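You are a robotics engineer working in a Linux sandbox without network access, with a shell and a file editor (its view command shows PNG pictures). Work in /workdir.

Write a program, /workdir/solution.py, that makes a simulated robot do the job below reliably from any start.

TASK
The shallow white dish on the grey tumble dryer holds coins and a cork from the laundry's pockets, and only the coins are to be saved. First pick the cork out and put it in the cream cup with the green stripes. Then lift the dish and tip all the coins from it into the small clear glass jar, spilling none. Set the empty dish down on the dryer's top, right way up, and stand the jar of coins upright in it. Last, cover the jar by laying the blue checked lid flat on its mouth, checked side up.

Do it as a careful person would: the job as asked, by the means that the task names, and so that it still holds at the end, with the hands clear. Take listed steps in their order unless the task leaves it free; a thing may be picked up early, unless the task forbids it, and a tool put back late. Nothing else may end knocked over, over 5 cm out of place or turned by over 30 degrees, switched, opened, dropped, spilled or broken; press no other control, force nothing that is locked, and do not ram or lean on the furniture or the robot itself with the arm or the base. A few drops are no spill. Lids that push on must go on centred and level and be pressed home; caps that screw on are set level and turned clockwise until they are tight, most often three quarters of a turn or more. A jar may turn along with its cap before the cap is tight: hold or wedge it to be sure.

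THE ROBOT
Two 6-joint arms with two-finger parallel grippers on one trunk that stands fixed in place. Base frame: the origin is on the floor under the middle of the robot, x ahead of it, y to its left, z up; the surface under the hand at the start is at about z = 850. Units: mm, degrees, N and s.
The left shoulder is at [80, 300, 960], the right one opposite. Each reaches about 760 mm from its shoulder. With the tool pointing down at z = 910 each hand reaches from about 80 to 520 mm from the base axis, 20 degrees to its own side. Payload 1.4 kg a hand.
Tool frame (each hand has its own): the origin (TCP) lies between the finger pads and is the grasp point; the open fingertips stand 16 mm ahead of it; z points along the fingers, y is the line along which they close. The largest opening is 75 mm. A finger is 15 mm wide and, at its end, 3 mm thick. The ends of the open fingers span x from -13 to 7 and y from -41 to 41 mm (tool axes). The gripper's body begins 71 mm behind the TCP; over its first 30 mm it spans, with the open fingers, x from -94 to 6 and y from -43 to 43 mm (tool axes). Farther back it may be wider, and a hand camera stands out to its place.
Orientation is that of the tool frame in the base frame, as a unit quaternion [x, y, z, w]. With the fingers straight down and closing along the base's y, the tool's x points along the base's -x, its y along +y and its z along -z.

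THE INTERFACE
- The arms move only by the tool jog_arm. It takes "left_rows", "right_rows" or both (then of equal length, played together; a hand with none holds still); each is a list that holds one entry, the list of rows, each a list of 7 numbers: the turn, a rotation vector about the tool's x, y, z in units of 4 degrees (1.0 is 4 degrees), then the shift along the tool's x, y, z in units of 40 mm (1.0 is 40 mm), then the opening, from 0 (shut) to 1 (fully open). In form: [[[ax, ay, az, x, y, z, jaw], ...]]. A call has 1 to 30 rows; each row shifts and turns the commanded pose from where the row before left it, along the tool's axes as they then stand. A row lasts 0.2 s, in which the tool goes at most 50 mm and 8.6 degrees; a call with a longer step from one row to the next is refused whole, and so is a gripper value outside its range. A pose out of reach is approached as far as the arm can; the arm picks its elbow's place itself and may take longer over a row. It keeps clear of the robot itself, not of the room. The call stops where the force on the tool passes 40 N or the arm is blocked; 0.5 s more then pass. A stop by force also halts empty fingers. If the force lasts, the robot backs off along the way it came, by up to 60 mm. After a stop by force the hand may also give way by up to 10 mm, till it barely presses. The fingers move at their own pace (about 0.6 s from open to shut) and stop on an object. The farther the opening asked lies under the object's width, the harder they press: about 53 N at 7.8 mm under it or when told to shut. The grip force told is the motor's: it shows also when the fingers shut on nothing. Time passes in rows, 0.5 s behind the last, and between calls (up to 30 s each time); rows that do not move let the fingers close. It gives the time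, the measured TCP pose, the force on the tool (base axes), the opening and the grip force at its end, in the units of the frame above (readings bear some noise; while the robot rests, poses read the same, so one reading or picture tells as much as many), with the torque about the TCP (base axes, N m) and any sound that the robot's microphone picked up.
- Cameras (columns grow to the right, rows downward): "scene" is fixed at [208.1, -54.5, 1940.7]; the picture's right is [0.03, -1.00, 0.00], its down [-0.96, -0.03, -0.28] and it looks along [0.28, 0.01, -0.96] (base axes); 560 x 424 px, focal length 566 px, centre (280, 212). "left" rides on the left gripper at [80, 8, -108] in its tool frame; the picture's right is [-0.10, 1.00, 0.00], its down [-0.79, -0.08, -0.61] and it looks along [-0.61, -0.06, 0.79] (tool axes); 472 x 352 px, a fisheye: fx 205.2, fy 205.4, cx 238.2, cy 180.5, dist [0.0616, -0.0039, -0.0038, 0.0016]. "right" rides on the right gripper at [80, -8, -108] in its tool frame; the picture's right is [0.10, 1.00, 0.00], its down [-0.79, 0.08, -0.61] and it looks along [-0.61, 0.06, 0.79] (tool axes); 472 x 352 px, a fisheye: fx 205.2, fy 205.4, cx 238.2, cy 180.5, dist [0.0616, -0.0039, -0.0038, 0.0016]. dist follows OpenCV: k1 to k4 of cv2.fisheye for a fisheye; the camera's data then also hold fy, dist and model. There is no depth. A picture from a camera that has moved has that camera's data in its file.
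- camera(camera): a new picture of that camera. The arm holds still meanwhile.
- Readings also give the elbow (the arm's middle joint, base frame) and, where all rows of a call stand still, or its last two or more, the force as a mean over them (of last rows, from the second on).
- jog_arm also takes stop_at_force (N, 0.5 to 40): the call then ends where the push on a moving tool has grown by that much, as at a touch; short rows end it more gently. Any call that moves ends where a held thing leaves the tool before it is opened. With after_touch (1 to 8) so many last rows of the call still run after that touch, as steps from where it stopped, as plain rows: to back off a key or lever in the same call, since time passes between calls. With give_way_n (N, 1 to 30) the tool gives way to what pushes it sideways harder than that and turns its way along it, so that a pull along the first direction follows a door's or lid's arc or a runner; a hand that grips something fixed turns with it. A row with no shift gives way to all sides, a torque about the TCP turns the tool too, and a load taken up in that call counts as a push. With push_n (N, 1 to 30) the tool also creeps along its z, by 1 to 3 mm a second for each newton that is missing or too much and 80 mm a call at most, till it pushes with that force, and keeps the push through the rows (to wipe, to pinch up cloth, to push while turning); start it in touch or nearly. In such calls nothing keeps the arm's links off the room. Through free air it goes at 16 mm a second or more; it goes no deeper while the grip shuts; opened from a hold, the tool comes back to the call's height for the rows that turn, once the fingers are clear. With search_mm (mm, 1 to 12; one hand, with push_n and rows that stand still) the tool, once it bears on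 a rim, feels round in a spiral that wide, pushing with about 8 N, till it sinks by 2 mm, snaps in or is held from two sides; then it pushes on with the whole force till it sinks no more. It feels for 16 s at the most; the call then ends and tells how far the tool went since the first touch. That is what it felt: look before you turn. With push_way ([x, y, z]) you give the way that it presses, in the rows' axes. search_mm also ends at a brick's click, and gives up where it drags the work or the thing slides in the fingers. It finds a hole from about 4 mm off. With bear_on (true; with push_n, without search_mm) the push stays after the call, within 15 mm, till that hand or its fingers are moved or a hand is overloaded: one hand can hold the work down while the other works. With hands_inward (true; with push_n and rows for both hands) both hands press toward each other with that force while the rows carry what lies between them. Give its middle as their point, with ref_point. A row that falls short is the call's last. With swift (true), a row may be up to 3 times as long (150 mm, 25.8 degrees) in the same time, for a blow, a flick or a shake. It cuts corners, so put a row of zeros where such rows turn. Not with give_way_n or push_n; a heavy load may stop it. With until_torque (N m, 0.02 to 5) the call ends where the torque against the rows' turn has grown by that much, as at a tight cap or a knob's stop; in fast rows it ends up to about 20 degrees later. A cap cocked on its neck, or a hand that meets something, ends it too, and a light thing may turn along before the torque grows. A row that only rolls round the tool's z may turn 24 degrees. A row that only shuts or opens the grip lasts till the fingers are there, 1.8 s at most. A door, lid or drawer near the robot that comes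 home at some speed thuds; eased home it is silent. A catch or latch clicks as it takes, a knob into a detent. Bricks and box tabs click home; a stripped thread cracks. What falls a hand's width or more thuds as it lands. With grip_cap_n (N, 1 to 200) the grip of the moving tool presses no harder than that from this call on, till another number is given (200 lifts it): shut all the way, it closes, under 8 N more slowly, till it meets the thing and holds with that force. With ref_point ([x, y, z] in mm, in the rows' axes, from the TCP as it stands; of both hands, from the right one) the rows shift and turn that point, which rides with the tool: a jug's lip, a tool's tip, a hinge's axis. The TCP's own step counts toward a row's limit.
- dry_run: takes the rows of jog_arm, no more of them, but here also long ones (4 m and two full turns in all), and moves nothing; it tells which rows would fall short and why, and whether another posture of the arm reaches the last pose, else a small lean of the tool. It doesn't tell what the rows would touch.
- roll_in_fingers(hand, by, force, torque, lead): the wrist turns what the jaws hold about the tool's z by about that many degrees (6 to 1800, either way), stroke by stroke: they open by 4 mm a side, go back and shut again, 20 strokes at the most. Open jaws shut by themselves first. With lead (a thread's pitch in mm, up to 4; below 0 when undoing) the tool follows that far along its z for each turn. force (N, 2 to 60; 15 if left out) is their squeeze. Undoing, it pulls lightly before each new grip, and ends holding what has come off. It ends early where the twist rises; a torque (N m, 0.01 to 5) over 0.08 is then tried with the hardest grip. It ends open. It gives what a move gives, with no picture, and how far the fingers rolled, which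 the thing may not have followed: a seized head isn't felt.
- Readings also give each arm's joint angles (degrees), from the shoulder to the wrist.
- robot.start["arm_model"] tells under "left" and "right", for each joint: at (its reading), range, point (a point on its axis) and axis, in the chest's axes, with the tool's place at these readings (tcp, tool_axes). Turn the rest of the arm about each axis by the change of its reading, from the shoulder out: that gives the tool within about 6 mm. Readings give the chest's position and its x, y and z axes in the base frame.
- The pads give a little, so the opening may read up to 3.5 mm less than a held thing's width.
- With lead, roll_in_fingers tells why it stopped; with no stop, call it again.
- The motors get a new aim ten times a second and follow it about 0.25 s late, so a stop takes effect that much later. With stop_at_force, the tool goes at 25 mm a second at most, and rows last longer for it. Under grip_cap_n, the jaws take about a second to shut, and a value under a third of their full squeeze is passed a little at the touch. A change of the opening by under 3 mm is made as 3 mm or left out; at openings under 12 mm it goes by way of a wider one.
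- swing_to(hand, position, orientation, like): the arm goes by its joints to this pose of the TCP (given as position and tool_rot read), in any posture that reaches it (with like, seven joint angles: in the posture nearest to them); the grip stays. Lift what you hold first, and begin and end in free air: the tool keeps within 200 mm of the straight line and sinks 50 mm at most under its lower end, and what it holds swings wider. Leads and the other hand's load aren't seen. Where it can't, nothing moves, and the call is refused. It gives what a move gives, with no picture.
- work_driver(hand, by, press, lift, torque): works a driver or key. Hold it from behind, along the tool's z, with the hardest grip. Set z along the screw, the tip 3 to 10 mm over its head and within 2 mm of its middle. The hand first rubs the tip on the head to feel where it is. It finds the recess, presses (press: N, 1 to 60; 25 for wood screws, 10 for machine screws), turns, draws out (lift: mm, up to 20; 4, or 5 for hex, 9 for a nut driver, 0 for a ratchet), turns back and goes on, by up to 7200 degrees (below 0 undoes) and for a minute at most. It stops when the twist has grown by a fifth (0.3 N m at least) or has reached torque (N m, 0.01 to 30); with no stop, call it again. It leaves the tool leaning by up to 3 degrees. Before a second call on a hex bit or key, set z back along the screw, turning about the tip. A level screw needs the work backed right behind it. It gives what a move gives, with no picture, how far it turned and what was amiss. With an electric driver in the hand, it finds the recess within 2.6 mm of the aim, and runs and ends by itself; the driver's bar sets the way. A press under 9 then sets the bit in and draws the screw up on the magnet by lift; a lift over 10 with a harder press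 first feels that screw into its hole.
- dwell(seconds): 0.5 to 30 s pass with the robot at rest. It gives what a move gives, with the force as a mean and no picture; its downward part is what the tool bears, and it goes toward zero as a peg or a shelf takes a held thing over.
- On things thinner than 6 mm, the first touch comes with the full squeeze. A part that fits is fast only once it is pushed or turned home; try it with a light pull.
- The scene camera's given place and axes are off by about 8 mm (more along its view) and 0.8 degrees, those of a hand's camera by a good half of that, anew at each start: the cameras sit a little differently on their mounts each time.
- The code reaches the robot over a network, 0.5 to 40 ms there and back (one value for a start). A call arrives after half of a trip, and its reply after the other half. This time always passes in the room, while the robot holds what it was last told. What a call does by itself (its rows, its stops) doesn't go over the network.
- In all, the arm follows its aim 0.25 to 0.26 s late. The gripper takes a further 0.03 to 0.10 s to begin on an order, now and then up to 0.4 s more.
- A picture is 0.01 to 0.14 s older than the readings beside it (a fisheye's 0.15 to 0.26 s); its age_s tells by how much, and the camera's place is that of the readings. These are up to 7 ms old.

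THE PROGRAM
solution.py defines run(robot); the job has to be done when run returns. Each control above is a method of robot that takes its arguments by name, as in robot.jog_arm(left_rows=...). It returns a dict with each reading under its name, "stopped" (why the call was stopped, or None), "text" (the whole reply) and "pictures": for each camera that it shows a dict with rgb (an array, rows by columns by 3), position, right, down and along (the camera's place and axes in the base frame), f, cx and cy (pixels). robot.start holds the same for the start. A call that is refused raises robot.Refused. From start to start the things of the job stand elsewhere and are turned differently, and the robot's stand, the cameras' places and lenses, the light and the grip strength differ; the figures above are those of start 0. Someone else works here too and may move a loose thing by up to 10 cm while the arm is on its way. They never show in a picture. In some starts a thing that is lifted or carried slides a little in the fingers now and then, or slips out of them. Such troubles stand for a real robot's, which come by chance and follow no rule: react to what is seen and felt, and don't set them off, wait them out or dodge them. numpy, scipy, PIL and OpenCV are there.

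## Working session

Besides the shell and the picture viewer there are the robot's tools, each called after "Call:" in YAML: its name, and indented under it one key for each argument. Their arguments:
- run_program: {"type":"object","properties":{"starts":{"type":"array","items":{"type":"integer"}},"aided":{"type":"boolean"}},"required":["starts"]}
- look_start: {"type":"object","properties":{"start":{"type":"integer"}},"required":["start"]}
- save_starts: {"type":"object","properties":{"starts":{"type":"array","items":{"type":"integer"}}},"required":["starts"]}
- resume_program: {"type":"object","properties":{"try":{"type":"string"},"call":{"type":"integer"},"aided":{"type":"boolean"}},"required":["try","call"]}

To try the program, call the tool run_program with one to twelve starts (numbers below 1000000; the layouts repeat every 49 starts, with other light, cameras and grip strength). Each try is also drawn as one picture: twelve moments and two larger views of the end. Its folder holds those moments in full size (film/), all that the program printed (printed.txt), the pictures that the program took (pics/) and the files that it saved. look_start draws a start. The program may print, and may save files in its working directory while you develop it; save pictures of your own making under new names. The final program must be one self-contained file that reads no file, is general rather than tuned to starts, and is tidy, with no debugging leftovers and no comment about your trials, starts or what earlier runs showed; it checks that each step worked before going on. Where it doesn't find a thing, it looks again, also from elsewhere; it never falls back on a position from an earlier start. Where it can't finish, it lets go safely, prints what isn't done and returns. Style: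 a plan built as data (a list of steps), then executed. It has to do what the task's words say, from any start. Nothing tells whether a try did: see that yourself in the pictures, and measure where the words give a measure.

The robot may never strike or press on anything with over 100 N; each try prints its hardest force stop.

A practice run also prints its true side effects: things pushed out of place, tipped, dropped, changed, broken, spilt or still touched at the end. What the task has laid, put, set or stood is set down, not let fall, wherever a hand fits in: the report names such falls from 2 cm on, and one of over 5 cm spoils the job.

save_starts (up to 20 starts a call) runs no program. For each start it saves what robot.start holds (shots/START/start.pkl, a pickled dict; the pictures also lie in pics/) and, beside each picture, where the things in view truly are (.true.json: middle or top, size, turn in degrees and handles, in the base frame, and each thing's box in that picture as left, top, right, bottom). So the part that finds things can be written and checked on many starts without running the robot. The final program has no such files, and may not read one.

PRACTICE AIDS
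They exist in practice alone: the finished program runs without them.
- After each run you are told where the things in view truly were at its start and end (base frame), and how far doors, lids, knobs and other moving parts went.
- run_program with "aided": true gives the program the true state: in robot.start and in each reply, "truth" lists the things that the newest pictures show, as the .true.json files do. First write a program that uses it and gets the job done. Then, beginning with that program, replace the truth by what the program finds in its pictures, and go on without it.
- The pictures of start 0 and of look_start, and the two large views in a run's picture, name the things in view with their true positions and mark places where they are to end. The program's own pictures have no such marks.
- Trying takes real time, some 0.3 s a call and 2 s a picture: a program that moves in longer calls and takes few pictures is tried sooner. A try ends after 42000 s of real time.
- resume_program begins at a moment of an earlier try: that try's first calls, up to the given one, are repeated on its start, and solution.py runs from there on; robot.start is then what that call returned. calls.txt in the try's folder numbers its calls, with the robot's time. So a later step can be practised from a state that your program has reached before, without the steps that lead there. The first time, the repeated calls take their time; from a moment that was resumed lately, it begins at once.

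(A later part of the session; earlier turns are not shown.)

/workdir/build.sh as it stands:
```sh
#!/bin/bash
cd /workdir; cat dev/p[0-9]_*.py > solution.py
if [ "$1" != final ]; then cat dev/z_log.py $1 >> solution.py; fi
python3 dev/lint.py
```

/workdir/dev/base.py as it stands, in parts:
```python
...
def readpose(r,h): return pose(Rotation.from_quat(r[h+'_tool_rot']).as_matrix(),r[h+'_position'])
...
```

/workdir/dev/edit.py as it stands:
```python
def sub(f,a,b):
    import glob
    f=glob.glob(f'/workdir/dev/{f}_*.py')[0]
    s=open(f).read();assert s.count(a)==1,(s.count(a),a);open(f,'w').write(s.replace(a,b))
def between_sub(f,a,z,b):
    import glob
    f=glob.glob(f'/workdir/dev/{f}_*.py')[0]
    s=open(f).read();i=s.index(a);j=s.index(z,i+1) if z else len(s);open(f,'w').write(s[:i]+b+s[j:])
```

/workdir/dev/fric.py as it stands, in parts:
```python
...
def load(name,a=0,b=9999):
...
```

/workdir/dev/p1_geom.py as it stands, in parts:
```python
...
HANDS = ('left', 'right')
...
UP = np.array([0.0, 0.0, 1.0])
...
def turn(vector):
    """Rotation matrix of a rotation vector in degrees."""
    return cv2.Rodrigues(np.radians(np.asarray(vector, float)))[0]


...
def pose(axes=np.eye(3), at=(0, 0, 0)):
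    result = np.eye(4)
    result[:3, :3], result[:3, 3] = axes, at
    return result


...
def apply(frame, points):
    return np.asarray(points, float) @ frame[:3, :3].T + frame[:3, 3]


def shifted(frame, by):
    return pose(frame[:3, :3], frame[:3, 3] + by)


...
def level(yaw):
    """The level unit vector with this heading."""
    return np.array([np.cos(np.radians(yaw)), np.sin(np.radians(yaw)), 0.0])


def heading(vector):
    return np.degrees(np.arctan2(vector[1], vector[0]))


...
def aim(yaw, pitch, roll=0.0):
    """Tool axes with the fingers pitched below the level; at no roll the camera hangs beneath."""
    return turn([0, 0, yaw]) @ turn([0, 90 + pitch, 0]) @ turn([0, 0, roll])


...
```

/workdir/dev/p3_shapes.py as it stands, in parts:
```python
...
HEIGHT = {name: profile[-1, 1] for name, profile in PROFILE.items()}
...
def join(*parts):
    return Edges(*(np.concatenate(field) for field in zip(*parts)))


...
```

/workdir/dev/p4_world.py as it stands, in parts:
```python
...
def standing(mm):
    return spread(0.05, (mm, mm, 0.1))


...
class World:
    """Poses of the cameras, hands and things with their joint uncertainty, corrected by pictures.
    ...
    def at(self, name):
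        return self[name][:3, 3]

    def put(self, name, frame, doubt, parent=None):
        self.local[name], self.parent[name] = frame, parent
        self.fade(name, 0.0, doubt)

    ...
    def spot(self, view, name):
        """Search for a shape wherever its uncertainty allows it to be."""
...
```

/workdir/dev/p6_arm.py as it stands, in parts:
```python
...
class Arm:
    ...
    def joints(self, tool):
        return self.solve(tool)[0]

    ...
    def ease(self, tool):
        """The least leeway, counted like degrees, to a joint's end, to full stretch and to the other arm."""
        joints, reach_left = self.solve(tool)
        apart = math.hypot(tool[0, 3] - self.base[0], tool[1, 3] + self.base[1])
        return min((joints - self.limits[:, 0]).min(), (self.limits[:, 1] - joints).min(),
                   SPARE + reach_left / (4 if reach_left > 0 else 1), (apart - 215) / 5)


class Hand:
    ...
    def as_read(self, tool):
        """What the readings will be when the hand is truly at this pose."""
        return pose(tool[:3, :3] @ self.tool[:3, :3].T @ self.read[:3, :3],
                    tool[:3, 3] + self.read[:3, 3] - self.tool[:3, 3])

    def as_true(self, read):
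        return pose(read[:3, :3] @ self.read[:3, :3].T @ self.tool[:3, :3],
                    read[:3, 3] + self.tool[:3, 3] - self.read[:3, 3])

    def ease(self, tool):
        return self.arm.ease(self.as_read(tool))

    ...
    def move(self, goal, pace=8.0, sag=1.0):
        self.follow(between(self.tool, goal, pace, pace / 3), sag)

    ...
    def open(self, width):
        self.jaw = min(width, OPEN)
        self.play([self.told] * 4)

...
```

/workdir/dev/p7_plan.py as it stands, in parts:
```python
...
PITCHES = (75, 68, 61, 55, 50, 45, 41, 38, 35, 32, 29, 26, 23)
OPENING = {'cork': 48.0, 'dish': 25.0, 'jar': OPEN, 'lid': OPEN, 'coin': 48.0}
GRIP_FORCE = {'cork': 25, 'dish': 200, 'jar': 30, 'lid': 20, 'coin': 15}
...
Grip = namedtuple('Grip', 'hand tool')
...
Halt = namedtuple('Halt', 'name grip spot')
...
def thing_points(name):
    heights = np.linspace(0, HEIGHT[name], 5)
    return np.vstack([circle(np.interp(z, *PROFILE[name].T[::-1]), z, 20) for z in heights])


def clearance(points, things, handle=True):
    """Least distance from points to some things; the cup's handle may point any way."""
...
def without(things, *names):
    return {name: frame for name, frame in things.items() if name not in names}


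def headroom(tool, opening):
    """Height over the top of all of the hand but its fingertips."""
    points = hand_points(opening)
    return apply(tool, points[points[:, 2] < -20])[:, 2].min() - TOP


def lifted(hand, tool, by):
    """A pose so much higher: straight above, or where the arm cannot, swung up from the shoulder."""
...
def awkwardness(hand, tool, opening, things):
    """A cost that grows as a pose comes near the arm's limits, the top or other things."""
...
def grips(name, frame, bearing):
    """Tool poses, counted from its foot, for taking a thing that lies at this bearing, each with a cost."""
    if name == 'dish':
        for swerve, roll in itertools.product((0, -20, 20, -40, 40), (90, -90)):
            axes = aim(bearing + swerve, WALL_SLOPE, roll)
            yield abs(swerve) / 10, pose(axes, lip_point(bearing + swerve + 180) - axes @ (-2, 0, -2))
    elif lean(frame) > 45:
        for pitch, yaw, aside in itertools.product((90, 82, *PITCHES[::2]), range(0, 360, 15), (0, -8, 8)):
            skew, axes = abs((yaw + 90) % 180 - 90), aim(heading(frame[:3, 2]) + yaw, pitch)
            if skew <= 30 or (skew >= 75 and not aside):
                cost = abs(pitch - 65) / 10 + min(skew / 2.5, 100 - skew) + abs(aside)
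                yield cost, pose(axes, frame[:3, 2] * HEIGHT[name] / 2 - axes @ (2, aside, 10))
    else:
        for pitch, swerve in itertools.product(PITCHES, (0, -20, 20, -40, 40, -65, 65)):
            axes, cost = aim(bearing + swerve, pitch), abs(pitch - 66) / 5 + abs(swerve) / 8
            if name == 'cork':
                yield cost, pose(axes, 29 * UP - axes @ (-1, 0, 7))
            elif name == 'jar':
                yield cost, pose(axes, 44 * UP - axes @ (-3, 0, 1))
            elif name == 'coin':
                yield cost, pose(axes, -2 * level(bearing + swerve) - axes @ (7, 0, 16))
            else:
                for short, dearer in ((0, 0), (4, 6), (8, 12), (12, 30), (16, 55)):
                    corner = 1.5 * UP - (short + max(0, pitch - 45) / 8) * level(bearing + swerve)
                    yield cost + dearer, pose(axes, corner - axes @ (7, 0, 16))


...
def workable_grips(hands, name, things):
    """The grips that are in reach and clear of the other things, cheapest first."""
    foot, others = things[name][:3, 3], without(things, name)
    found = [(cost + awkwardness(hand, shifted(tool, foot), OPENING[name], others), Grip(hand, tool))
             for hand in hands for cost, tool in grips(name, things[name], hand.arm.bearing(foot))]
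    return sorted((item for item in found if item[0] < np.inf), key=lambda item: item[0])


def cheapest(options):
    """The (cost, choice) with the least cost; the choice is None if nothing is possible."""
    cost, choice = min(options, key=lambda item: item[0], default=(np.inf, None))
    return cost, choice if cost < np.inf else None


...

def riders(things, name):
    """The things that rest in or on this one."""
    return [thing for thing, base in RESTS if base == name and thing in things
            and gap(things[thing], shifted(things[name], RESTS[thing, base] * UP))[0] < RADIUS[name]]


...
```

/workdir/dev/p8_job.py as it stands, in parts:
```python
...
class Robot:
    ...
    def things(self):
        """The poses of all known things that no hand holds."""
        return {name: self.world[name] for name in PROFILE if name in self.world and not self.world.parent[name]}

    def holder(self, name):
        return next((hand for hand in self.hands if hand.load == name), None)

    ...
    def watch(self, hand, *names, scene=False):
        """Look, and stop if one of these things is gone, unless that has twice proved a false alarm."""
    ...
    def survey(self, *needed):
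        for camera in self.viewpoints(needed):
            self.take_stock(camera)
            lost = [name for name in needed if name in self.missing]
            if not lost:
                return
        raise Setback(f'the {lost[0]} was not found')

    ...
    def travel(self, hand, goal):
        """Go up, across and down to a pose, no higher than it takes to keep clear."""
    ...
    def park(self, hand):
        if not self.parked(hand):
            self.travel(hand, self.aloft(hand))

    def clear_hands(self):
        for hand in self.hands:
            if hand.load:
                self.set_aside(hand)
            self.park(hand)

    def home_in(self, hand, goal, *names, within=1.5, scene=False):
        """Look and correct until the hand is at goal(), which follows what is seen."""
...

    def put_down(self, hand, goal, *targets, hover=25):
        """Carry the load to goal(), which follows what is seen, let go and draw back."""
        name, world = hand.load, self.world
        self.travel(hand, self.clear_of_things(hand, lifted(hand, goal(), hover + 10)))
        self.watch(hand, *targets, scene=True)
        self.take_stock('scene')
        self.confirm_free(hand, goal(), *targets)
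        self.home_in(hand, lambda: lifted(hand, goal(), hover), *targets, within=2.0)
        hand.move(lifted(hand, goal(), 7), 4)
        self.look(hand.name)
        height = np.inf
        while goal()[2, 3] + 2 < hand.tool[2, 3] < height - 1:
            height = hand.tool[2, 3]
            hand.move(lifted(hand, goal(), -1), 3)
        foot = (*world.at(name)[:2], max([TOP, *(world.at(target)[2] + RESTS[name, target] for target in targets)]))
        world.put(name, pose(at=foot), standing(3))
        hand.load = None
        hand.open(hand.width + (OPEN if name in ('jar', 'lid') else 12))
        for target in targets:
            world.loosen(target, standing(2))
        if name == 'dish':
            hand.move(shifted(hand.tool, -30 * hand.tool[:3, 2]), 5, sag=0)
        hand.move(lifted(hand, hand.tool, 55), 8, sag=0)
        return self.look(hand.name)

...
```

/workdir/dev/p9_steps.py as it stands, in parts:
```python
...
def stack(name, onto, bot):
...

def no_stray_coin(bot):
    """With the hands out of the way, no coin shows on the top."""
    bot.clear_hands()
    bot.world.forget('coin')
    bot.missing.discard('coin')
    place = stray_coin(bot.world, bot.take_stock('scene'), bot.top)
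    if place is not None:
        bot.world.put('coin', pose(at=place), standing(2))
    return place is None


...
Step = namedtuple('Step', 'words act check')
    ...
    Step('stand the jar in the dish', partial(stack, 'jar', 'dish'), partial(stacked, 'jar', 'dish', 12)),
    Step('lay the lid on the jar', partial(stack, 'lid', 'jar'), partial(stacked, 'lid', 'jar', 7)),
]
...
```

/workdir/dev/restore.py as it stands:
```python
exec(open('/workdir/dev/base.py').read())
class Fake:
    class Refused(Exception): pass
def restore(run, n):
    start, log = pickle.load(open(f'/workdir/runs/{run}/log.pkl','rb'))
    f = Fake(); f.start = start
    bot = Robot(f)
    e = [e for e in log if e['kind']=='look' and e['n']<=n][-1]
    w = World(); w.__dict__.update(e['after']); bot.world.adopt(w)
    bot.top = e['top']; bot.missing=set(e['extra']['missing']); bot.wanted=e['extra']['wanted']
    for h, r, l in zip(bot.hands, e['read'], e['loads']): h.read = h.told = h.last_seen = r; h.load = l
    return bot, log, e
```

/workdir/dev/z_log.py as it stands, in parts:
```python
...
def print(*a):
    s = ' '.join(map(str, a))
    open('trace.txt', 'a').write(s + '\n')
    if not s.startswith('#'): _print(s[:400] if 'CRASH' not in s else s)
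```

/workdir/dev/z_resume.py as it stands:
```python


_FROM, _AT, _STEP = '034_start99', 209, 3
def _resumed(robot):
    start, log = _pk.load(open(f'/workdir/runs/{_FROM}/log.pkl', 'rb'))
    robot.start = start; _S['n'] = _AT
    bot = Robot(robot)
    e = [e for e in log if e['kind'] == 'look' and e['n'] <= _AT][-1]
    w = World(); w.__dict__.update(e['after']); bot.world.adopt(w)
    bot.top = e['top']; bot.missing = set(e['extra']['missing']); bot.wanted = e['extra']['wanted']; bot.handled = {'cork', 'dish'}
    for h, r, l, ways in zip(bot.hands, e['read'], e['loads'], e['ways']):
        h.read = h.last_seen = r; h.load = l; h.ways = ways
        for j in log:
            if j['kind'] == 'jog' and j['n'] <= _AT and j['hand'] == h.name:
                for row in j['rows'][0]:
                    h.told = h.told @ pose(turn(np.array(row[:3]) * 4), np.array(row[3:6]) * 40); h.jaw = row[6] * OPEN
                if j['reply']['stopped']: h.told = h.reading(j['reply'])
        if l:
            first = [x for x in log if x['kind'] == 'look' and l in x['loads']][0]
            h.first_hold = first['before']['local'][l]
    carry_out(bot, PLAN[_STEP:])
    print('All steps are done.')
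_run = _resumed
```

Call:
run_program:
  starts: [114,115,117,118,119,120,121,148]
  aided: true

```text
start 114: the program ran to its end; ended at 321 s after 273 calls; force stops 0; side effects: none; picture: runs/038_start114/film.png
truly, at the start (base frame, mm): cork middle [662.0, -152.0, 878.0], turned -90.0 degrees; rinsed cider cup middle [731.0, -14.0, 879.0], turned -3.0 degrees; trinket dish middle [650.0, -170.0, 862.0], turned -90.0 degrees; yoghurt jar middle [585.0, 12.0, 884.0], turned 73.0 degrees; coin middle [644.0, -184.0, 863.0], turned -170.0 degrees; coin middle [666.0, -186.0, 861.0], turned -51.0 degrees; tumble dryer top top [585.0, 0.0, 850.0], turned -90.0 degrees; spare jam lid middle [747.0, 149.0, 855.0], turned 81.0 degrees; tumble dryer water tank middle [368.0, 188.0, 768.0], slid to 0.0 (shut 0.0, open 200.0); tumble dryer program dial middle [286.0, 5.0, 776.0], turned to 0.0 degrees (shut 0.0, open 315.0); washing machine program dial middle [296.0, 655.0, 776.0], turned to 0.0 degrees (shut 0.0, open 315.0); guest towel middle [570.0, 650.0, 861.0], its own corners [[354.0, 776.0, 853.0], [355.0, 768.0, 859.0], [352.0, 763.0, 864.0], [370.0, 770.0, 870.0]], 26% lying open
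truly, at the end (base frame, mm): cork middle [725.0, -11.0, 874.0], turned -129.0 degrees; rinsed cider cup middle [731.0, -14.0, 879.0], turned -2.0 degrees; trinket dish middle [468.0, 113.0, 862.0], turned -63.0 degrees; yoghurt jar middle [466.0, 116.0, 892.0], turned 76.0 degrees; coin middle [475.0, 122.0, 866.0], turned 130.0 degrees; coin middle [456.0, 118.0, 865.0], turned -34.0 degrees; tumble dryer top top [585.0, 0.0, 850.0], turned -90.0 degrees; spare jam lid middle [779.0, 141.0, 855.0], turned 110.0 degrees; guest towel middle [570.0, 650.0, 861.0], its own corners [[354.0, 776.0, 853.0], [355.0, 768.0, 859.0], [352.0, 763.0, 864.0], [370.0, 770.0, 870.0]], 26% lying open; tumble dryer water tank middle [368.0, 188.0, 768.0], slid to 0.0 (shut 0.0, open 200.0)
truly, parts that move: tumble dryer water tank slides from 0 (shut) to 200 (open) mm: 0 at the start, 0 to 0 on the way, 0 at the end; tumble dryer program dial turns from 0 (shut) to 315 (open) degrees: 0 at the start, 0 to 0 on the way, 0 at the end; washing machine program dial turns from 0 (shut) to 315 (open) degrees: 0 at the start, 0 to 0 on the way, 0 at the end; washing machine start button slides from 0 (shut) to 2 (open) mm: -0 at the start, -0 to -0 on the way, -0 at the end; washing machine power button slides from 0 (shut) to 2 (open) mm: -0 at the start, -0 to -0 on the way, -0 at the end; tumble dryer start button slides from 0 (shut) to 2 (open) mm: -0 at the start, -0 to -0 on the way, -0 at the end; tumble dryer power button slides from 0 (shut) to 2 (open) mm: -0 at the start, -0 to -0 on the way, -0 at the end
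  !! setback #242 succeeds>stack>take>pick_up: ('the fingers missed the lid',)
Setback: the fingers missed the lid.
  !! setback #247 succeeds>stack>take: ('no hand can bring the lid to its place',)
Setback: no hand can bring the lid to its place.
  !! setback #252 succeeds>stack>take: ('no hand can bring the lid to its place',)
Setback: no hand can bring the lid to its place.
  !! setback #257 succeeds>stack>take: ('no hand can bring the lid to its place',)
Setback: no hand can bring the lid to its place.
  !! setback #262 succeeds>stack>take: ('no hand can bring the lid to its place',)
Setback: no hand can bring the lid to its place.
  !! setback #267 succeeds>stack>take: ('no hand can bring the lid to its place',)
Setback: no hand can bring the lid to its place.
Not done: lay the lid on the jar.

start 115: the program ran to its end; ended at 295 s after 260 calls; force stops 0; side effects: none; picture: runs/038_start115/film.png
truly, at the start (base frame, mm): cork middle [527.0, -202.0, 878.0], turned -90.0 degrees; rinsed cider cup middle [632.0, 74.0, 879.0], turned -9.0 degrees; trinket dish middle [515.0, -220.0, 862.0], turned -90.0 degrees; yoghurt jar middle [485.0, -15.0, 884.0], turned -21.0 degrees; coin middle [509.0, -234.0, 863.0], turned -170.0 degrees; coin middle [531.0, -236.0, 861.0], turned -51.0 degrees; tumble dryer top top [635.0, -50.0, 850.0], turned -90.0 degrees; spare jam lid middle [449.0, 207.0, 855.0], turned -125.0 degrees; tumble dryer start button middle [344.0, -305.0, 760.0], slid to -0.0 (shut 0.0, open 2.0); washing machine start button middle [354.0, 345.0, 760.0], slid to -0.0 (shut 0.0, open 2.0); tumble dryer power button middle [344.0, -200.0, 760.0], slid to -0.0 (shut 0.0, open 2.0); washing machine power button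 middle [354.0, 450.0, 760.0], slid to -0.0 (shut 0.0, open 2.0); tumble dryer water tank middle [418.0, 138.0, 768.0], slid to 0.0 (shut 0.0, open 200.0); tumble dryer program dial middle [336.0, -45.0, 776.0], turned to 0.0 degrees (shut 0.0, open 315.0); washing machine program dial middle [346.0, 605.0, 776.0], turned to 0.0 degrees (shut 0.0, open 315.0); guest towel middle [620.0, 600.0, 861.0], its own corners [[404.0, 726.0, 853.0], [405.0, 718.0, 859.0], [402.0, 713.0, 864.0], [420.0, 720.0, 870.0]], 26% lying open
truly, at the end (base frame, mm): cork middle [622.0, 63.0, 875.0], turned -65.0 degrees; rinsed cider cup middle [632.0, 74.0, 879.0], turned -9.0 degrees; trinket dish middle [449.0, -161.0, 862.0], turned -89.0 degrees; yoghurt jar middle [450.0, -162.0, 892.0], turned -36.0 degrees; coin middle [459.0, -160.0, 863.0], turned 20.0 degrees; coin middle [457.0, -165.0, 867.0], turned -81.0 degrees; tumble dryer top top [635.0, -50.0, 850.0], turned -90.0 degrees; spare jam lid middle [455.0, -161.0, 931.0], turned -164.0 degrees; washing machine program dial middle [346.0, 605.0, 776.0], turned to 0.0 degrees (shut 0.0, open 315.0); washing machine power button middle [354.0, 450.0, 760.0], slid to -0.0 (shut 0.0, open 2.0); washing machine start button middle [354.0, 345.0, 760.0], slid to -0.0 (shut 0.0, open 2.0); tumble dryer start button middle [344.0, -305.0, 760.0], slid to -0.0 (shut 0.0, open 2.0); guest towel middle [620.0, 600.0, 861.0], its own corners [[404.0, 726.0, 853.0], [405.0, 718.0, 859.0], [402.0, 713.0, 864.0], [420.0, 720.0, 870.0]], 26% lying open; washing machine soap drawer middle [437.0, 786.0, 770.0], slid to 0.0 (shut 0.0, open 200.0); tumble dryer power button middle [344.0, -200.0, 760.0], slid to -0.0 (shut 0.0, open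 2.0); tumble dryer water tank middle [418.0, 138.0, 768.0], slid to 0.0 (shut 0.0, open 200.0)
truly, parts that move: tumble dryer start button slides from 0 (shut) to 2 (open) mm: -0 at the start, -0 to -0 on the way, -0 at the end; washing machine start button slides from 0 (shut) to 2 (open) mm: -0 at the start, -0 to -0 on the way, -0 at the end; tumble dryer power button slides from 0 (shut) to 2 (open) mm: -0 at the start, -0 to -0 on the way, -0 at the end; washing machine power button slides from 0 (shut) to 2 (open) mm: -0 at the start, -0 to -0 on the way, -0 at the end; tumble dryer water tank slides from 0 (shut) to 200 (open) mm: 0 at the start, 0 to 0 on the way, 0 at the end; tumble dryer program dial turns from 0 (shut) to 315 (open) degrees: 0 at the start, 0 to 0 on the way, 0 at the end; washing machine program dial turns from 0 (shut) to 315 (open) degrees: 0 at the start, 0 to 0 on the way, 0 at the end; washing machine soap drawer slides from 0 (shut) to 200 (open) mm: 0 at the start, 0 to 0 on the way, 0 at the end
All steps are done.

start 117: the program ran to its end; ended at 287 s after 258 calls; force stops 0; side effects: none; picture: runs/038_start117/film.png
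truly, at the start (base frame, mm): cork middle [487.0, -202.0, 878.0], turned -90.0 degrees; rinsed cider cup middle [589.0, -48.0, 879.0], turned -171.0 degrees; trinket dish middle [475.0, -220.0, 862.0], turned -90.0 degrees; yoghurt jar middle [452.0, -80.0, 884.0], turned -58.0 degrees; coin middle [469.0, -234.0, 863.0], turned -170.0 degrees; coin middle [491.0, -236.0, 861.0], turned -51.0 degrees; tumble dryer top top [635.0, -50.0, 850.0], turned -90.0 degrees; spare jam lid middle [572.0, 65.0, 855.0], turned 160.0 degrees; tumble dryer start button middle [344.0, -305.0, 760.0], slid to -0.0 (shut 0.0, open 2.0); washing machine start button middle [354.0, 345.0, 760.0], slid to -0.0 (shut 0.0, open 2.0); tumble dryer power button middle [344.0, -200.0, 760.0], slid to -0.0 (shut 0.0, open 2.0); tumble dryer water tank middle [418.0, 138.0, 768.0], slid to 0.0 (shut 0.0, open 200.0); washing machine power button middle [354.0, 450.0, 760.0], slid to -0.0 (shut 0.0, open 2.0); tumble dryer program dial middle [336.0, -45.0, 776.0], turned to 0.0 degrees (shut 0.0, open 315.0); washing machine program dial middle [346.0, 605.0, 776.0], turned to 0.0 degrees (shut 0.0, open 315.0); guest towel middle [620.0, 600.0, 861.0], its own corners [[404.0, 726.0, 853.0], [405.0, 718.0, 859.0], [402.0, 713.0, 864.0], [420.0, 720.0, 870.0]], 26% lying open
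truly, at the end (base frame, mm): cork middle [604.0, -44.0, 874.0], turned -123.0 degrees; rinsed cider cup middle [589.0, -48.0, 879.0], turned -171.0 degrees; trinket dish middle [445.0, 152.0, 862.0], turned -53.0 degrees; yoghurt jar middle [445.0, 151.0, 892.0], turned -35.0 degrees; coin middle [438.0, 157.0, 863.0], turned -7.0 degrees; coin middle [454.0, 148.0, 866.0], turned -65.0 degrees; coin middle [446.0, 145.0, 865.0], turned -87.0 degrees; tumble dryer top top [635.0, -50.0, 850.0], turned -90.0 degrees; spare jam lid middle [443.0, 153.0, 931.0], turned -156.0 degrees; tumble dryer start button middle [344.0, -305.0, 760.0], slid to -0.0 (shut 0.0, open 2.0); guest towel middle [620.0, 600.0, 861.0], its own corners [[404.0, 726.0, 853.0], [405.0, 718.0, 859.0], [402.0, 713.0, 864.0], [420.0, 720.0, 870.0]], 26% lying open; tumble dryer power button middle [344.0, -200.0, 760.0], slid to -0.0 (shut 0.0, open 2.0); tumble dryer water tank middle [418.0, 138.0, 768.0], slid to 0.0 (shut 0.0, open 200.0)
truly, parts that move: tumble dryer start button slides from 0 (shut) to 2 (open) mm: -0 at the start, -0 to -0 on the way, -0 at the end; washing machine start button slides from 0 (shut) to 2 (open) mm: -0 at the start, -0 to -0 on the way, -0 at the end; tumble dryer power button slides from 0 (shut) to 2 (open) mm: -0 at the start, -0 to -0 on the way, -0 at the end; tumble dryer water tank slides from 0 (shut) to 200 (open) mm: 0 at the start, 0 to 0 on the way, 0 at the end; washing machine power button slides from 0 (shut) to 2 (open) mm: -0 at the start, -0 to -0 on the way, -0 at the end; tumble dryer program dial turns from 0 (shut) to 315 (open) degrees: 0 at the start, 0 to 0 on the way, 0 at the end; washing machine program dial turns from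 0 (shut) to 315 (open) degrees: 0 at the start, 0 to 0 on the way, 0 at the end; washing machine soap drawer slides from 0 (shut) to 200 (open) mm: 0 at the start, 0 to 0 on the way, 0 at the end
All steps are done.

start 118: the program ran to its end; ended at 281 s after 249 calls; force stops 0; side effects: none; picture: runs/038_start118/film.png
truly, at the start (base frame, mm): cork middle [597.0, -152.0, 878.0], turned -90.0 degrees; rinsed cider cup middle [658.0, 10.0, 879.0], turned 54.0 degrees; trinket dish middle [585.0, -170.0, 862.0], turned -90.0 degrees; yoghurt jar middle [442.0, 83.0, 884.0], turned -133.0 degrees; coin middle [579.0, -184.0, 863.0], turned -170.0 degrees; coin middle [601.0, -186.0, 861.0], turned -51.0 degrees; tumble dryer top top [585.0, 0.0, 850.0], turned -90.0 degrees; spare jam lid middle [449.0, 173.0, 855.0], turned -19.0 degrees; tumble dryer water tank middle [368.0, 188.0, 768.0], slid to 0.0 (shut 0.0, open 200.0); tumble dryer program dial middle [286.0, 5.0, 776.0], turned to 0.0 degrees (shut 0.0, open 315.0); washing machine program dial middle [296.0, 655.0, 776.0], turned to 0.0 degrees (shut 0.0, open 315.0); guest towel middle [570.0, 650.0, 861.0], its own corners [[354.0, 776.0, 853.0], [355.0, 768.0, 859.0], [352.0, 763.0, 864.0], [370.0, 770.0, 870.0]], 26% lying open
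truly, at the end (base frame, mm): cork middle [657.0, 4.0, 874.0], turned -124.0 degrees; rinsed cider cup middle [658.0, 10.0, 879.0], turned 53.0 degrees; trinket dish middle [390.0, -59.0, 862.0], turned -51.0 degrees; yoghurt jar middle [390.0, -61.0, 892.0], turned -152.0 degrees; coin middle [383.0, -60.0, 863.0], turned 42.0 degrees; coin middle [395.0, -70.0, 867.0], turned -38.0 degrees; coin middle [395.0, -63.0, 865.0], turned 81.0 degrees; tumble dryer top top [585.0, 0.0, 850.0], turned -90.0 degrees; spare jam lid middle [390.0, -61.0, 931.0], turned -48.0 degrees; tumble dryer water tank middle [368.0, 188.0, 768.0], slid to 0.0 (shut 0.0, open 200.0)
truly, parts that move: tumble dryer water tank slides from 0 (shut) to 200 (open) mm: 0 at the start, 0 to 0 on the way, 0 at the end; tumble dryer program dial turns from 0 (shut) to 315 (open) degrees: 0 at the start, 0 to 0 on the way, 0 at the end; washing machine program dial turns from 0 (shut) to 315 (open) degrees: 0 at the start, 0 to 0 on the way, 0 at the end; washing machine start button slides from 0 (shut) to 2 (open) mm: -0 at the start, -0 to -0 on the way, -0 at the end; washing machine power button slides from 0 (shut) to 2 (open) mm: -0 at the start, -0 to -0 on the way, -0 at the end; tumble dryer start button slides from 0 (shut) to 2 (open) mm: -0 at the start, -0 to -0 on the way, -0 at the end; tumble dryer power button slides from 0 (shut) to 2 (open) mm: -0 at the start, -0 to -0 on the way, -0 at the end; washing machine soap drawer slides from 0 (shut) to 200 (open) mm: 0 at the start, 0 to 0 on the way, 0 at the end
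All steps are done.

start 119: the program ran to its end; ended at 294 s after 250 calls; force stops 0; side effects: none; picture: runs/038_start119/film.png
truly, at the start (base frame, mm): cork middle [494.0, -202.0, 878.0], turned -90.0 degrees; rinsed cider cup middle [749.0, -73.0, 879.0], turned -68.0 degrees; trinket dish middle [482.0, -220.0, 862.0], turned -90.0 degrees; yoghurt jar middle [418.0, -73.0, 884.0], turned -124.0 degrees; coin middle [476.0, -234.0, 863.0], turned -170.0 degrees; coin middle [498.0, -236.0, 861.0], turned -51.0 degrees; tumble dryer top top [635.0, -50.0, 850.0], turned -90.0 degrees; spare jam lid middle [496.0, 159.0, 855.0], turned 144.0 degrees; tumble dryer start button middle [344.0, -305.0, 760.0], slid to -0.0 (shut 0.0, open 2.0); washing machine start button middle [354.0, 345.0, 760.0], slid to -0.0 (shut 0.0, open 2.0); tumble dryer power button middle [344.0, -200.0, 760.0], slid to -0.0 (shut 0.0, open 2.0); tumble dryer water tank middle [418.0, 138.0, 768.0], slid to 0.0 (shut 0.0, open 200.0); washing machine power button middle [354.0, 450.0, 760.0], slid to -0.0 (shut 0.0, open 2.0); tumble dryer program dial middle [336.0, -45.0, 776.0], turned to 0.0 degrees (shut 0.0, open 315.0); washing machine program dial middle [346.0, 605.0, 776.0], turned to 0.0 degrees (shut 0.0, open 315.0); guest towel middle [620.0, 600.0, 861.0], its own corners [[404.0, 726.0, 853.0], [405.0, 718.0, 859.0], [402.0, 713.0, 864.0], [420.0, 720.0, 870.0]], 26% lying open
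truly, at the end (base frame, mm): cork middle [754.0, -59.0, 874.0], turned -124.0 degrees; rinsed cider cup middle [749.0, -73.0, 879.0], turned -68.0 degrees; trinket dish middle [468.0, 35.0, 862.0], turned -41.0 degrees; yoghurt jar middle [468.0, 36.0, 892.0], turned -111.0 degrees; coin middle [471.0, 45.0, 863.0], turned -67.0 degrees; coin middle [478.0, 32.0, 865.0], turned -45.0 degrees; coin middle [463.0, 27.0, 866.0], turned -4.0 degrees; tumble dryer top top [635.0, -50.0, 850.0], turned -90.0 degrees; spare jam lid middle [468.0, 37.0, 931.0], turned 130.0 degrees; tumble dryer start button middle [344.0, -305.0, 760.0], slid to -0.0 (shut 0.0, open 2.0)
truly, parts that move: tumble dryer start button slides from 0 (shut) to 2 (open) mm: -0 at the start, -0 to -0 on the way, -0 at the end; washing machine start button slides from 0 (shut) to 2 (open) mm: -0 at the start, -0 to -0 on the way, -0 at the end; tumble dryer power button slides from 0 (shut) to 2 (open) mm: -0 at the start, -0 to -0 on the way, -0 at the end; tumble dryer water tank slides from 0 (shut) to 200 (open) mm: 0 at the start, 0 to 0 on the way, 0 at the end; washing machine power button slides from 0 (shut) to 2 (open) mm: -0 at the start, -0 to -0 on the way, -0 at the end; tumble dryer program dial turns from 0 (shut) to 315 (open) degrees: 0 at the start, 0 to 0 on the way, 0 at the end; washing machine program dial turns from 0 (shut) to 315 (open) degrees: 0 at the start, 0 to 0 on the way, 0 at the end; washing machine soap drawer slides from 0 (shut) to 200 (open) mm: 0 at the start, 0 to 0 on the way, 0 at the end
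All steps are done.

start 120: the program ran to its end; ended at 286 s after 259 calls; force stops 0; side effects: none; picture: runs/038_start120/film.png
truly, at the start (base frame, mm): cork middle [605.0, -152.0, 878.0], turned -90.0 degrees; rinsed cider cup middle [739.0, -66.0, 879.0], turned -72.0 degrees; trinket dish middle [593.0, -170.0, 862.0], turned -90.0 degrees; yoghurt jar middle [463.0, 53.0, 884.0], turned -3.0 degrees; coin middle [587.0, -184.0, 863.0], turned -170.0 degrees; coin middle [609.0, -186.0, 861.0], turned -51.0 degrees; tumble dryer top top [585.0, 0.0, 850.0], turned -90.0 degrees; spare jam lid middle [457.0, 208.0, 855.0], turned -128.0 degrees; tumble dryer water tank middle [368.0, 188.0, 768.0], slid to 0.0 (shut 0.0, open 200.0); tumble dryer program dial middle [286.0, 5.0, 776.0], turned to 0.0 degrees (shut 0.0, open 315.0); washing machine program dial middle [296.0, 655.0, 776.0], turned to 0.0 degrees (shut 0.0, open 315.0); guest towel middle [570.0, 650.0, 861.0], its own corners [[354.0, 776.0, 853.0], [355.0, 768.0, 859.0], [352.0, 763.0, 864.0], [370.0, 770.0, 870.0]], 26% lying open
truly, at the end (base frame, mm): cork middle [722.0, -62.0, 876.0], turned -120.0 degrees; rinsed cider cup middle [739.0, -66.0, 879.0], turned -72.0 degrees; trinket dish middle [396.0, -84.0, 862.0], turned -72.0 degrees; yoghurt jar middle [396.0, -84.0, 892.0], turned -21.0 degrees; coin middle [395.0, -75.0, 863.0], turned -7.0 degrees; coin middle [399.0, -94.0, 866.0], turned -95.0 degrees; coin middle [403.0, -85.0, 865.0], turned 76.0 degrees; tumble dryer top top [585.0, 0.0, 850.0], turned -90.0 degrees; spare jam lid middle [395.0, -85.0, 931.0], turned -163.0 degrees; guest towel middle [570.0, 650.0, 861.0], its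 own corners [[354.0, 776.0, 853.0], [355.0, 768.0, 859.0], [352.0, 763.0, 864.0], [370.0, 770.0, 870.0]], 26% lying open; tumble dryer water tank middle [368.0, 188.0, 768.0], slid to 0.0 (shut 0.0, open 200.0)
truly, parts that move: tumble dryer water tank slides from 0 (shut) to 200 (open) mm: 0 at the start, 0 to 0 on the way, 0 at the end; tumble dryer program dial turns from 0 (shut) to 315 (open) degrees: 0 at the start, 0 to 0 on the way, 0 at the end; washing machine program dial turns from 0 (shut) to 315 (open) degrees: 0 at the start, 0 to 0 on the way, 0 at the end; washing machine start button slides from 0 (shut) to 2 (open) mm: -0 at the start, -0 to -0 on the way, -0 at the end; washing machine power button slides from 0 (shut) to 2 (open) mm: -0 at the start, -0 to -0 on the way, -0 at the end; tumble dryer start button slides from 0 (shut) to 2 (open) mm: -0 at the start, -0 to -0 on the way, -0 at the end; tumble dryer power button slides from 0 (shut) to 2 (open) mm: -0 at the start, -0 to -0 on the way, -0 at the end; washing machine soap drawer slides from 0 (shut) to 200 (open) mm: 0 at the start, 0 to 0 on the way, 0 at the end
All steps are done.

start 121: the program ran to its end; ended at 442 s after 336 calls; force stops 0; side effects: none; picture: runs/038_start121/film.png
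truly, at the start (base frame, mm): cork middle [705.0, -52.0, 878.0], turned -90.0 degrees; rinsed cider cup middle [784.0, 106.0, 879.0], turned -144.0 degrees; trinket dish middle [693.0, -70.0, 862.0], turned -90.0 degrees; yoghurt jar middle [612.0, 130.0, 884.0], turned 39.0 degrees; coin middle [687.0, -84.0, 863.0], turned -170.0 degrees; coin middle [709.0, -86.0, 861.0], turned -51.0 degrees; tumble dryer top top [585.0, 100.0, 850.0], turned -90.0 degrees; spare jam lid middle [632.0, 274.0, 855.0], turned 153.0 degrees; tumble dryer water tank middle [368.0, 288.0, 768.0], slid to 0.0 (shut 0.0, open 200.0); tumble dryer start button middle [294.0, -155.0, 760.0], slid to -0.0 (shut 0.0, open 2.0); tumble dryer program dial middle [286.0, 105.0, 776.0], turned to 0.0 degrees (shut 0.0, open 315.0)
truly, at the end (base frame, mm): cork middle [793.0, 115.0, 865.0], turned -74.0 degrees; rinsed cider cup middle [784.0, 106.0, 879.0], turned -144.0 degrees; trinket dish middle [469.0, 223.0, 862.0], turned -70.0 degrees; yoghurt jar middle [469.0, 223.0, 892.0], turned 44.0 degrees; coin middle [472.0, 232.0, 863.0], turned -80.0 degrees; coin middle [479.0, 220.0, 867.0], turned 52.0 degrees; coin middle [467.0, 213.0, 864.0], turned -68.0 degrees; tumble dryer top top [585.0, 100.0, 850.0], turned -90.0 degrees; spare jam lid middle [468.0, 222.0, 931.0], turned 144.0 degrees; tumble dryer water tank middle [368.0, 288.0, 768.0], slid to 0.0 (shut 0.0, open 200.0); guest towel middle [570.0, 750.0, 861.0], its own corners [[354.0, 876.0, 853.0], [355.0, 868.0, 859.0], [352.0, 863.0, 864.0], [370.0, 870.0, 870.0]], 26% lying open; tumble dryer program dial middle [286.0, 105.0, 776.0], turned to 0.0 degrees (shut 0.0, open 315.0)
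truly, parts that move: tumble dryer water tank slides from 0 (shut) to 200 (open) mm: 0 at the start, 0 to 0 on the way, 0 at the end; tumble dryer start button slides from 0 (shut) to 2 (open) mm: -0 at the start, -0 to -0 on the way, -0 at the end; tumble dryer program dial turns from 0 (shut) to 315 (open) degrees: 0 at the start, 0 to 0 on the way, 0 at the end; tumble dryer power button slides from 0 (shut) to 2 (open) mm: -0 at the start, -0 to -0 on the way, -0 at the end; washing machine start button slides from 0 (shut) to 2 (open) mm: -0 at the start, -0 to -0 on the way, -0 at the end; washing machine power button slides from 0 (shut) to 2 (open) mm: -0 at the start, -0 to -0 on the way, -0 at the end; washing machine program dial turns from 0 (shut) to 315 (open) degrees: 0 at the start, 0 to 0 on the way, 0 at the end
  !! setback #20 succeeds>move_cork>take>pick_up>confirm_free: ('the place chosen for the right hand does not do any more',)
Setback: the place chosen for the right hand does not do any more.
All steps are done.

start 148: the program ran to its end; ended at 483 s after 387 calls; force stops 0; side effects: none; picture: runs/038_start148/film.png
truly, at the start (base frame, mm): cork middle [692.0, -152.0, 878.0], turned -90.0 degrees; rinsed cider cup middle [792.0, 71.0, 879.0], turned -134.0 degrees; trinket dish middle [680.0, -170.0, 862.0], turned -90.0 degrees; yoghurt jar middle [610.0, 66.0, 884.0], turned -80.0 degrees; coin middle [674.0, -184.0, 863.0], turned -170.0 degrees; coin middle [696.0, -186.0, 861.0], turned -51.0 degrees; tumble dryer top top [585.0, 0.0, 850.0], turned -90.0 degrees; spare jam lid middle [718.0, 240.0, 855.0], turned 116.0 degrees; tumble dryer water tank middle [368.0, 188.0, 768.0], slid to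 0.0 (shut 0.0, open 200.0); tumble dryer program dial middle [286.0, 5.0, 776.0], turned to 0.0 degrees (shut 0.0, open 315.0); washing machine program dial middle [296.0, 655.0, 776.0], turned to 0.0 degrees (shut 0.0, open 315.0); guest towel middle [570.0, 650.0, 861.0], its own corners [[354.0, 776.0, 853.0], [355.0, 768.0, 859.0], [352.0, 763.0, 864.0], [370.0, 770.0, 870.0]], 26% lying open
truly, at the end (base frame, mm): cork middle [785.0, 79.0, 876.0], turned -85.0 degrees; rinsed cider cup middle [792.0, 71.0, 879.0], turned -134.0 degrees; trinket dish middle [490.0, 167.0, 862.0], turned -55.0 degrees; yoghurt jar middle [490.0, 167.0, 892.0], turned -79.0 degrees; coin middle [487.0, 175.0, 863.0], turned 86.0 degrees; coin middle [474.0, 166.0, 878.0], turned -91.0 degrees; coin middle [480.0, 165.0, 865.0], turned -67.0 degrees; tumble dryer top top [585.0, 0.0, 850.0], turned -90.0 degrees; spare jam lid middle [492.0, 165.0, 931.0], turned 102.0 degrees; washing machine program dial middle [296.0, 655.0, 776.0], turned to 0.0 degrees (shut 0.0, open 315.0); guest towel middle [570.0, 650.0, 861.0], its own corners [[354.0, 776.0, 853.0], [355.0, 768.0, 859.0], [352.0, 763.0, 864.0], [370.0, 770.0, 870.0]], 26% lying open; tumble dryer water tank middle [368.0, 188.0, 768.0], slid to 0.0 (shut 0.0, open 200.0)
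truly, parts that move: tumble dryer water tank slides from 0 (shut) to 200 (open) mm: 0 at the start, 0 to 0 on the way, 0 at the end; tumble dryer program dial turns from 0 (shut) to 315 (open) degrees: 0 at the start, 0 to 0 on the way, 0 at the end; washing machine program dial turns from 0 (shut) to 315 (open) degrees: 0 at the start, 0 to 0 on the way, 0 at the end; washing machine start button slides from 0 (shut) to 2 (open) mm: -0 at the start, -0 to -0 on the way, -0 at the end; washing machine power button slides from 0 (shut) to 2 (open) mm: -0 at the start, -0 to -0 on the way, -0 at the end; tumble dryer start button slides from 0 (shut) to 2 (open) mm: -0 at the start, -0 to -0 on the way, -0 at the end; tumble dryer power button slides from 0 (shut) to 2 (open) mm: -0 at the start, -0 to -0 on the way, -0 at the end
  !! setback #106 succeeds>move_cork>put_down: ('the cup is not where it was',)
Setback: the cup is not where it was.
All steps are done.
```

```bash
cd /workdir && sed -n '/#2[12][0-9] .*stack>survey/,/#247/p' runs/038_start114/trace.txt | sed 's/succeeds>//; s/[ls]:cup[0-9.]* //g' | cut -c1-200 | tail -11; cat > /tmp/a.py <<'EOF'
exec(open('/workdir/dev/restore.py').read())
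np.set_printoptions(precision=1, suppress=True, linewidth=200)
bot,log,e=restore('038_start114',241); h=bot.hands[0]; w=bot.world
for j in log:
    if j['kind']=='jog' and 232<=j['n']<=242 and (j['where'].endswith('rest') or j['n']==242):
        r=j['reply']; t=h.as_true(readpose(r,'left')); y=heading(t[:3,2])
        print(j['n'], j['where'][-22:], r['left_grip_width'], 'corner-lid', turn([0,0,-y])@(apply(t,(7,0,16))-w.at('lid')), 'pitch %.1f roll %.1f'%(np.degrees(np.arcsin(-t[2,2])),np.degrees(np.arcsin(t[2,1]))), 'elbow',r['left_joint angles'][3], r['left_wrist_force'], [(t['centre'], t['tilt']) for t in r.get('truth') or [] if t['name']=='spare jam lid'])
n=[x['n'] for x in log if x['kind']=='look' and x['n']<241 and 'stack>survey' in x['where']][-1]
bot,log,e=restore('038_start114',n); w=bot.world; h=bot.hands[0]
for c,g in workable_grips(bot.hands,'lid',bot.things)[:5]:
    t=shifted(g.tool,w.at('lid')); y=heading(t[:3,2]); print(round(c), turn([0,0,-y])@apply(g.tool,(7,0,16)), np.degrees(np.arcsin(-t[2,2])).round(), 'ease %.1f headroom %.1f'%(h.ease(t),headroom(t,75.)), h.arm.joints(h.as_read(t)))
print(h.arm.straight, h.arm.upper, h.arm.fore, h.arm.stretch)
EOF
python3 /tmp/a.py
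```

```text
#219 245.2s stack>survey>take_stock s:dish1.00 s:lid1.00 s:jar0.89 dish[  3 -10   0] jar[ 3 -9  0] lid[  2 -10  -1]
#222 251.2s stack>take>pick_up l:lid0.98 | dp [ -0.  -10.1  -6.3] dr [-1.2  1.9 -2. ] w 74.9 dish[  3 -10   0] jar[ 3 -9  0] lid[  2 -10  -1]
#223 251.2s stack>take>pick_up>take_stock s:dish1.00 s:jar0.90 dish[  3 -10   0] jar[ 3 -9  0] lid[  2 -10  -1]
#231 258.3s stack>take>pick_up>home_in l:lid0.93 | dp [ -1.2 -10.2  -7.2] dr [-1.5  2.1 -2. ] w 74.9 dish[  3 -10   0] jar[ 3 -9  0] lid[  3 -10  -1]
#241 265.8s stack>take>pick_up>home_in l:lid0.94 | dp [ -1.7 -10.5  -6.9] dr [-1.2  2.  -1.8] w 74.9 dish[  3 -10   0] jar[ 3 -9  0] lid[ 3 -9 -1]
  !! setback #242 stack>take>pick_up: ('the fingers missed the lid',)
Setback: the fingers missed the lid.
#247 279.9s stack>survey>take_stock s:dish1.00 s:jar0.90 dish[  3 -10   0] jar[ 3 -9  0] lid[-29  -1  -1]
233 me_in>settle>move>rest 74.9 corner-lid [-4.3 -0.7 33.3] pitch 35.1 roll 0.2 elbow 30.8 [-7.0, 0.7, 0.4] [([747.0, 149.0, 855.0], 0)]
235 me_in>settle>move>rest 74.9 corner-lid [-5.8 -0.8 22.3] pitch 36.2 roll 0.2 elbow 31.4 [-0.4, -0.9, 0.0] [([747.0, 149.0, 855.0], 0)]
236 me_in>settle>move>rest 74.9 corner-lid [-5.8 -1.  22.1] pitch 36.2 roll 0.2 elbow 31.4 [-6.4, 1.4, 0.2] [([747.0, 149.0, 855.0], 0)]
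238 me_in>settle>move>rest 74.9 corner-lid [-7.  -2.   4.9] pitch 37.7 roll -0.2 elbow 29.6 [-7.9, 1.6, 0.4] [([747.0, 149.0, 855.0], 0)]
240 me_in>settle>move>rest 74.9 corner-lid [-8.5 -1.1 -0.4] pitch 38.1 roll -0.2 elbow 31.0 [4.9, -0.7, -0.7] [([747.0, 149.0, 855.0], 0)]
242 tack>take>pick_up>shut 0.0 corner-lid [-9.3 -0.9  1.3] pitch 37.9 roll -0.1 elbow 32.3 [-5.2, 0.5, -1.5] [([779.0, 141.0, 855.0], 0)]
43 [-8.   0.   1.5] 38.0 ease 3.7 headroom 8.7 [-12.3  71.4  31.1  24.2  88.6   2.3]
50 [-12.    0.    1.5] 38.0 ease 4.7 headroom 8.7 [-12.3  68.8  36.2  21.7  88.6   2.3]
72 [-16.    0.    1.5] 38.0 ease 5.7 headroom 8.7 [-12.3  66.7  40.3  19.6  88.6   2.3]
13.767485857074576 263.9468885969296 252.2523339832557 513.1311089912671
```

```bash
cd /workdir && cat > dev/t_short.py <<'EOF'
exec(open('/workdir/dev/restore.py').read())
out=[]
for r in sorted(glob.glob('/workdir/runs/0[234]*')):
    try: start,log=pickle.load(open(r+'/log.pkl','rb'))
    except Exception: continue
    for k,j in enumerate(log):
        if j.get('kind')=='jog' and j['where'].endswith('shut') and 'stack' in j['where']:
            e=[x for x in log[:k] if x['kind']=='look'][-1]; w=World(); w.__dict__.update(e['after']); h=j['hand']
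            if 'lid' not in w: continue
            r0=e['read'][HANDS.index(h)]; rd=readpose(j['reply'],h)
            t=pose(rd[:3,:3]@r0[:3,:3].T@w[h][:3,:3],rd[:3,3]+w.at(h)-r0[:3,3]); c=turn([0,0,-heading(t[:3,2])])@(apply(t,(7,0,16))-w.at('lid'))
            if np.linalg.norm(c)<30: out.append((round(c[0],1),round(c[2]),round(np.degrees(np.arcsin(-t[2,2]))),j['reply'][h+'_grip_width']))
out.sort(); print(len(out)); print(' '.join('%s/z%s/p%s:%s'%o for o in out[:26])); print(sorted(o[3] for o in out)[:12])
EOF
timeout 500 python3 dev/t_short.py
```

```text
75
-9.3/z1/p38:0.0 -8.0/z4/p38:61.9 -7.4/z1/p38:61.9 -5.6/z0/p38:62.0 -5.1/z2/p68:64.0 -3.9/z0/p68:62.3 -3.8/z2/p68:61.8 -3.7/z0/p68:63.1 -3.7/z1/p68:63.9 -3.6/z1/p61:64.6 -3.5/z0/p61:62.0 -3.5/z0/p68:63.0 -3.4/z2/p68:62.3 -3.3/z1/p68:63.4 -3.2/z1/p68:62.8 -3.2/z4/p74:64.7 -3.1/z0/p68:62.4 -3.1/z1/p68:65.0 -3.1/z2/p68:64.5 -3.1/z3/p61:62.6 -2.7/z1/p61:64.6 -2.5/z0/p61:64.7 -2.4/z1/p61:62.2 -2.4/z1/p68:62.9 -2.3/z0/p61:62.0 -2.3/z1/p61:64.0
[0.0, 61.8, 61.8, 61.8, 61.9, 61.9, 62.0, 62.0, 62.0, 62.0, 62.1, 62.2]
```

```bash
cd /workdir && cat > /tmp/e.py <<'EOF'
exec(open('/workdir/dev/edit.py').read())
sub('p7', '''                for short, dearer in ((0, 0), (4, 6), (8, 12), (12, 30), (16, 55)):
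                    corner = 1.5 * UP - (short + max(0, pitch - 45) / 8) * level(bearing + swerve)
                    yield cost + dearer, pose(axes, corner - axes @ (7, 0, 16))
''', '''                corner = 1.5 * UP - max(0, pitch - 45) / 8 * level(bearing + swerve)
                yield cost, pose(axes, corner - axes @ FINGERTIP)
''')
sub('p7', "-2 * level(bearing + swerve) - axes @ (7, 0, 16))", "-2 * level(bearing + swerve) - axes @ FINGERTIP)")
sub('p7', "OPENING = {", "FINGERTIP = (7, 0, 16)      # its corner on the camera's side\nOPENING = {")
sub('p7', '''def riders(things, name):''', '''def plan_drag(hands, things):
    """The cost and choice of the best way to slide the lid nearer under the shut fingertips."""
    foot, others, options = things['lid'][:3, 3], without(things, 'lid'), []
    for hand, swerve in itertools.product(hands, (0, -30, 30, -60, 60)):
        bearing = hand.arm.bearing(foot)
        track = np.linspace(foot, foot - 65 * level(bearing + swerve), 3)
        if min(clearance(thing_points('lid') + at, others) for at in track[1:]) < 5:
            continue
        for pitch, roll, short in itertools.product(PITCHES, (0, -60, 60), (10, 17, 24)):
            axes = aim(bearing, pitch, roll)
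            tool = pose(axes, HEIGHT['lid'] * UP - short * level(bearing) - axes @ FINGERTIP)
            cost = max(awkwardness(hand, shifted(tool, at), 0, others) for at in track)
            options.append((cost + abs(pitch - 50) / 5 + abs(roll) / 6 + abs(swerve) / 4 + short,
                            Halt('lid', Grip(hand, tool), track[-1])))
    return cheapest(options)


def riders(things, name):''')
sub('p8', '''    def put_down(self, hand, goal, *targets, hover=25):''', '''    def drag(self, name, grip, spot):
        """Press the shut fingertips on a flat thing and slide it to a spot."""
        hand, world = grip.hand, self.world

        def goal(up):
            return lifted(hand, shifted(grip.tool, world.at(name)), up)

        hand.jaw = 0.0
        self.travel(hand, goal(50))
        self.watch(hand, name, scene=True)
        self.home_in(hand, lambda: goal(15), name, within=2.0)
        hand.move(goal(-10), 3)
        hand.move(shifted(hand.tool, spot - world.at(name)), 4)
        world.put(name, pose(at=spot), standing(10))
        hand.move(lifted(hand, hand.tool, 50), 6, sag=0)
        self.park(hand)

    def put_down(self, hand, goal, *targets, hover=25):''')
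sub('p9', '''def no_stray_coin(bot):''', '''def cover_jar(bot):
    """Lay the lid on the jar; if the fingers cannot get round it where it lies, draw it nearer first."""
    bot.survey('lid')
    if not bot.holder('lid') and not workable_grips(bot.hands, 'lid', bot.things):
        bot.clear_hands()
        halt = plan_drag(bot.hands, bot.things)[1]
        if halt:
            bot.drag(*halt)
    stack('lid', 'jar', bot)


def no_stray_coin(bot):''')
sub('p9', "Step('lay the lid on the jar', partial(stack, 'lid', 'jar'),", "Step('lay the lid on the jar', cover_jar,")
EOF
python3 /tmp/e.py && sed -i "s/^_FROM, _AT, _STEP = .*/_FROM, _AT, _STEP = '038_start114', 219, 6/; s/bot.handled = {'cork', 'dish'}/bot.handled = {'cork', 'dish', 'jar'}/" dev/z_resume.py && ./build.sh dev/z_resume.py; cat > /tmp/a.py <<'EOF'
exec(open('/workdir/dev/restore.py').read())
np.set_printoptions(precision=1, suppress=True, linewidth=200)
bot,log,e=restore('038_start114',219); th=bot.things; b=bot.hands[0].arm.bearing(th['lid'][:3,3])
for d in (-10,-5,0,10,20,30,40,50,60):
    t={**th,'lid':shifted(th['lid'],d*level(b))}; t0=time.time(); c,h=plan_drag(bot.hands,t)
    print(d,len(workable_grips(bot.hands,'lid',t)),round(c) if h else c,h and (np.degrees(np.arcsin(-h.grip.tool[2,2])).round(),h.grip.tool[2,1].round(1),np.linalg.norm(apply(h.grip.tool,FINGERTIP)[:2]).round()),round(time.time()-t0,1))
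EOF
python3 /tmp/a.py | sed 's/np.float64//g'
```

```text
-10 1 14 ((35.0), (0.0), (10.0)) 0.3
-5 0 17 ((35.0), (0.0), (10.0)) 0.3
0 0 22 ((35.0), (0.0), (10.0)) 0.3
10 0 27 ((29.0), (0.8), (10.0)) 0.3
20 0 30 ((32.0), (-0.7), (10.0)) 0.3
30 0 29 ((29.0), (-0.8), (10.0)) 0.3
40 0 37 ((26.0), (-0.8), (10.0)) 0.3
50 0 45 ((26.0), (-0.8), (10.0)) 0.3
60 0 56 ((26.0), (-0.8), (24.0)) 0.2
```

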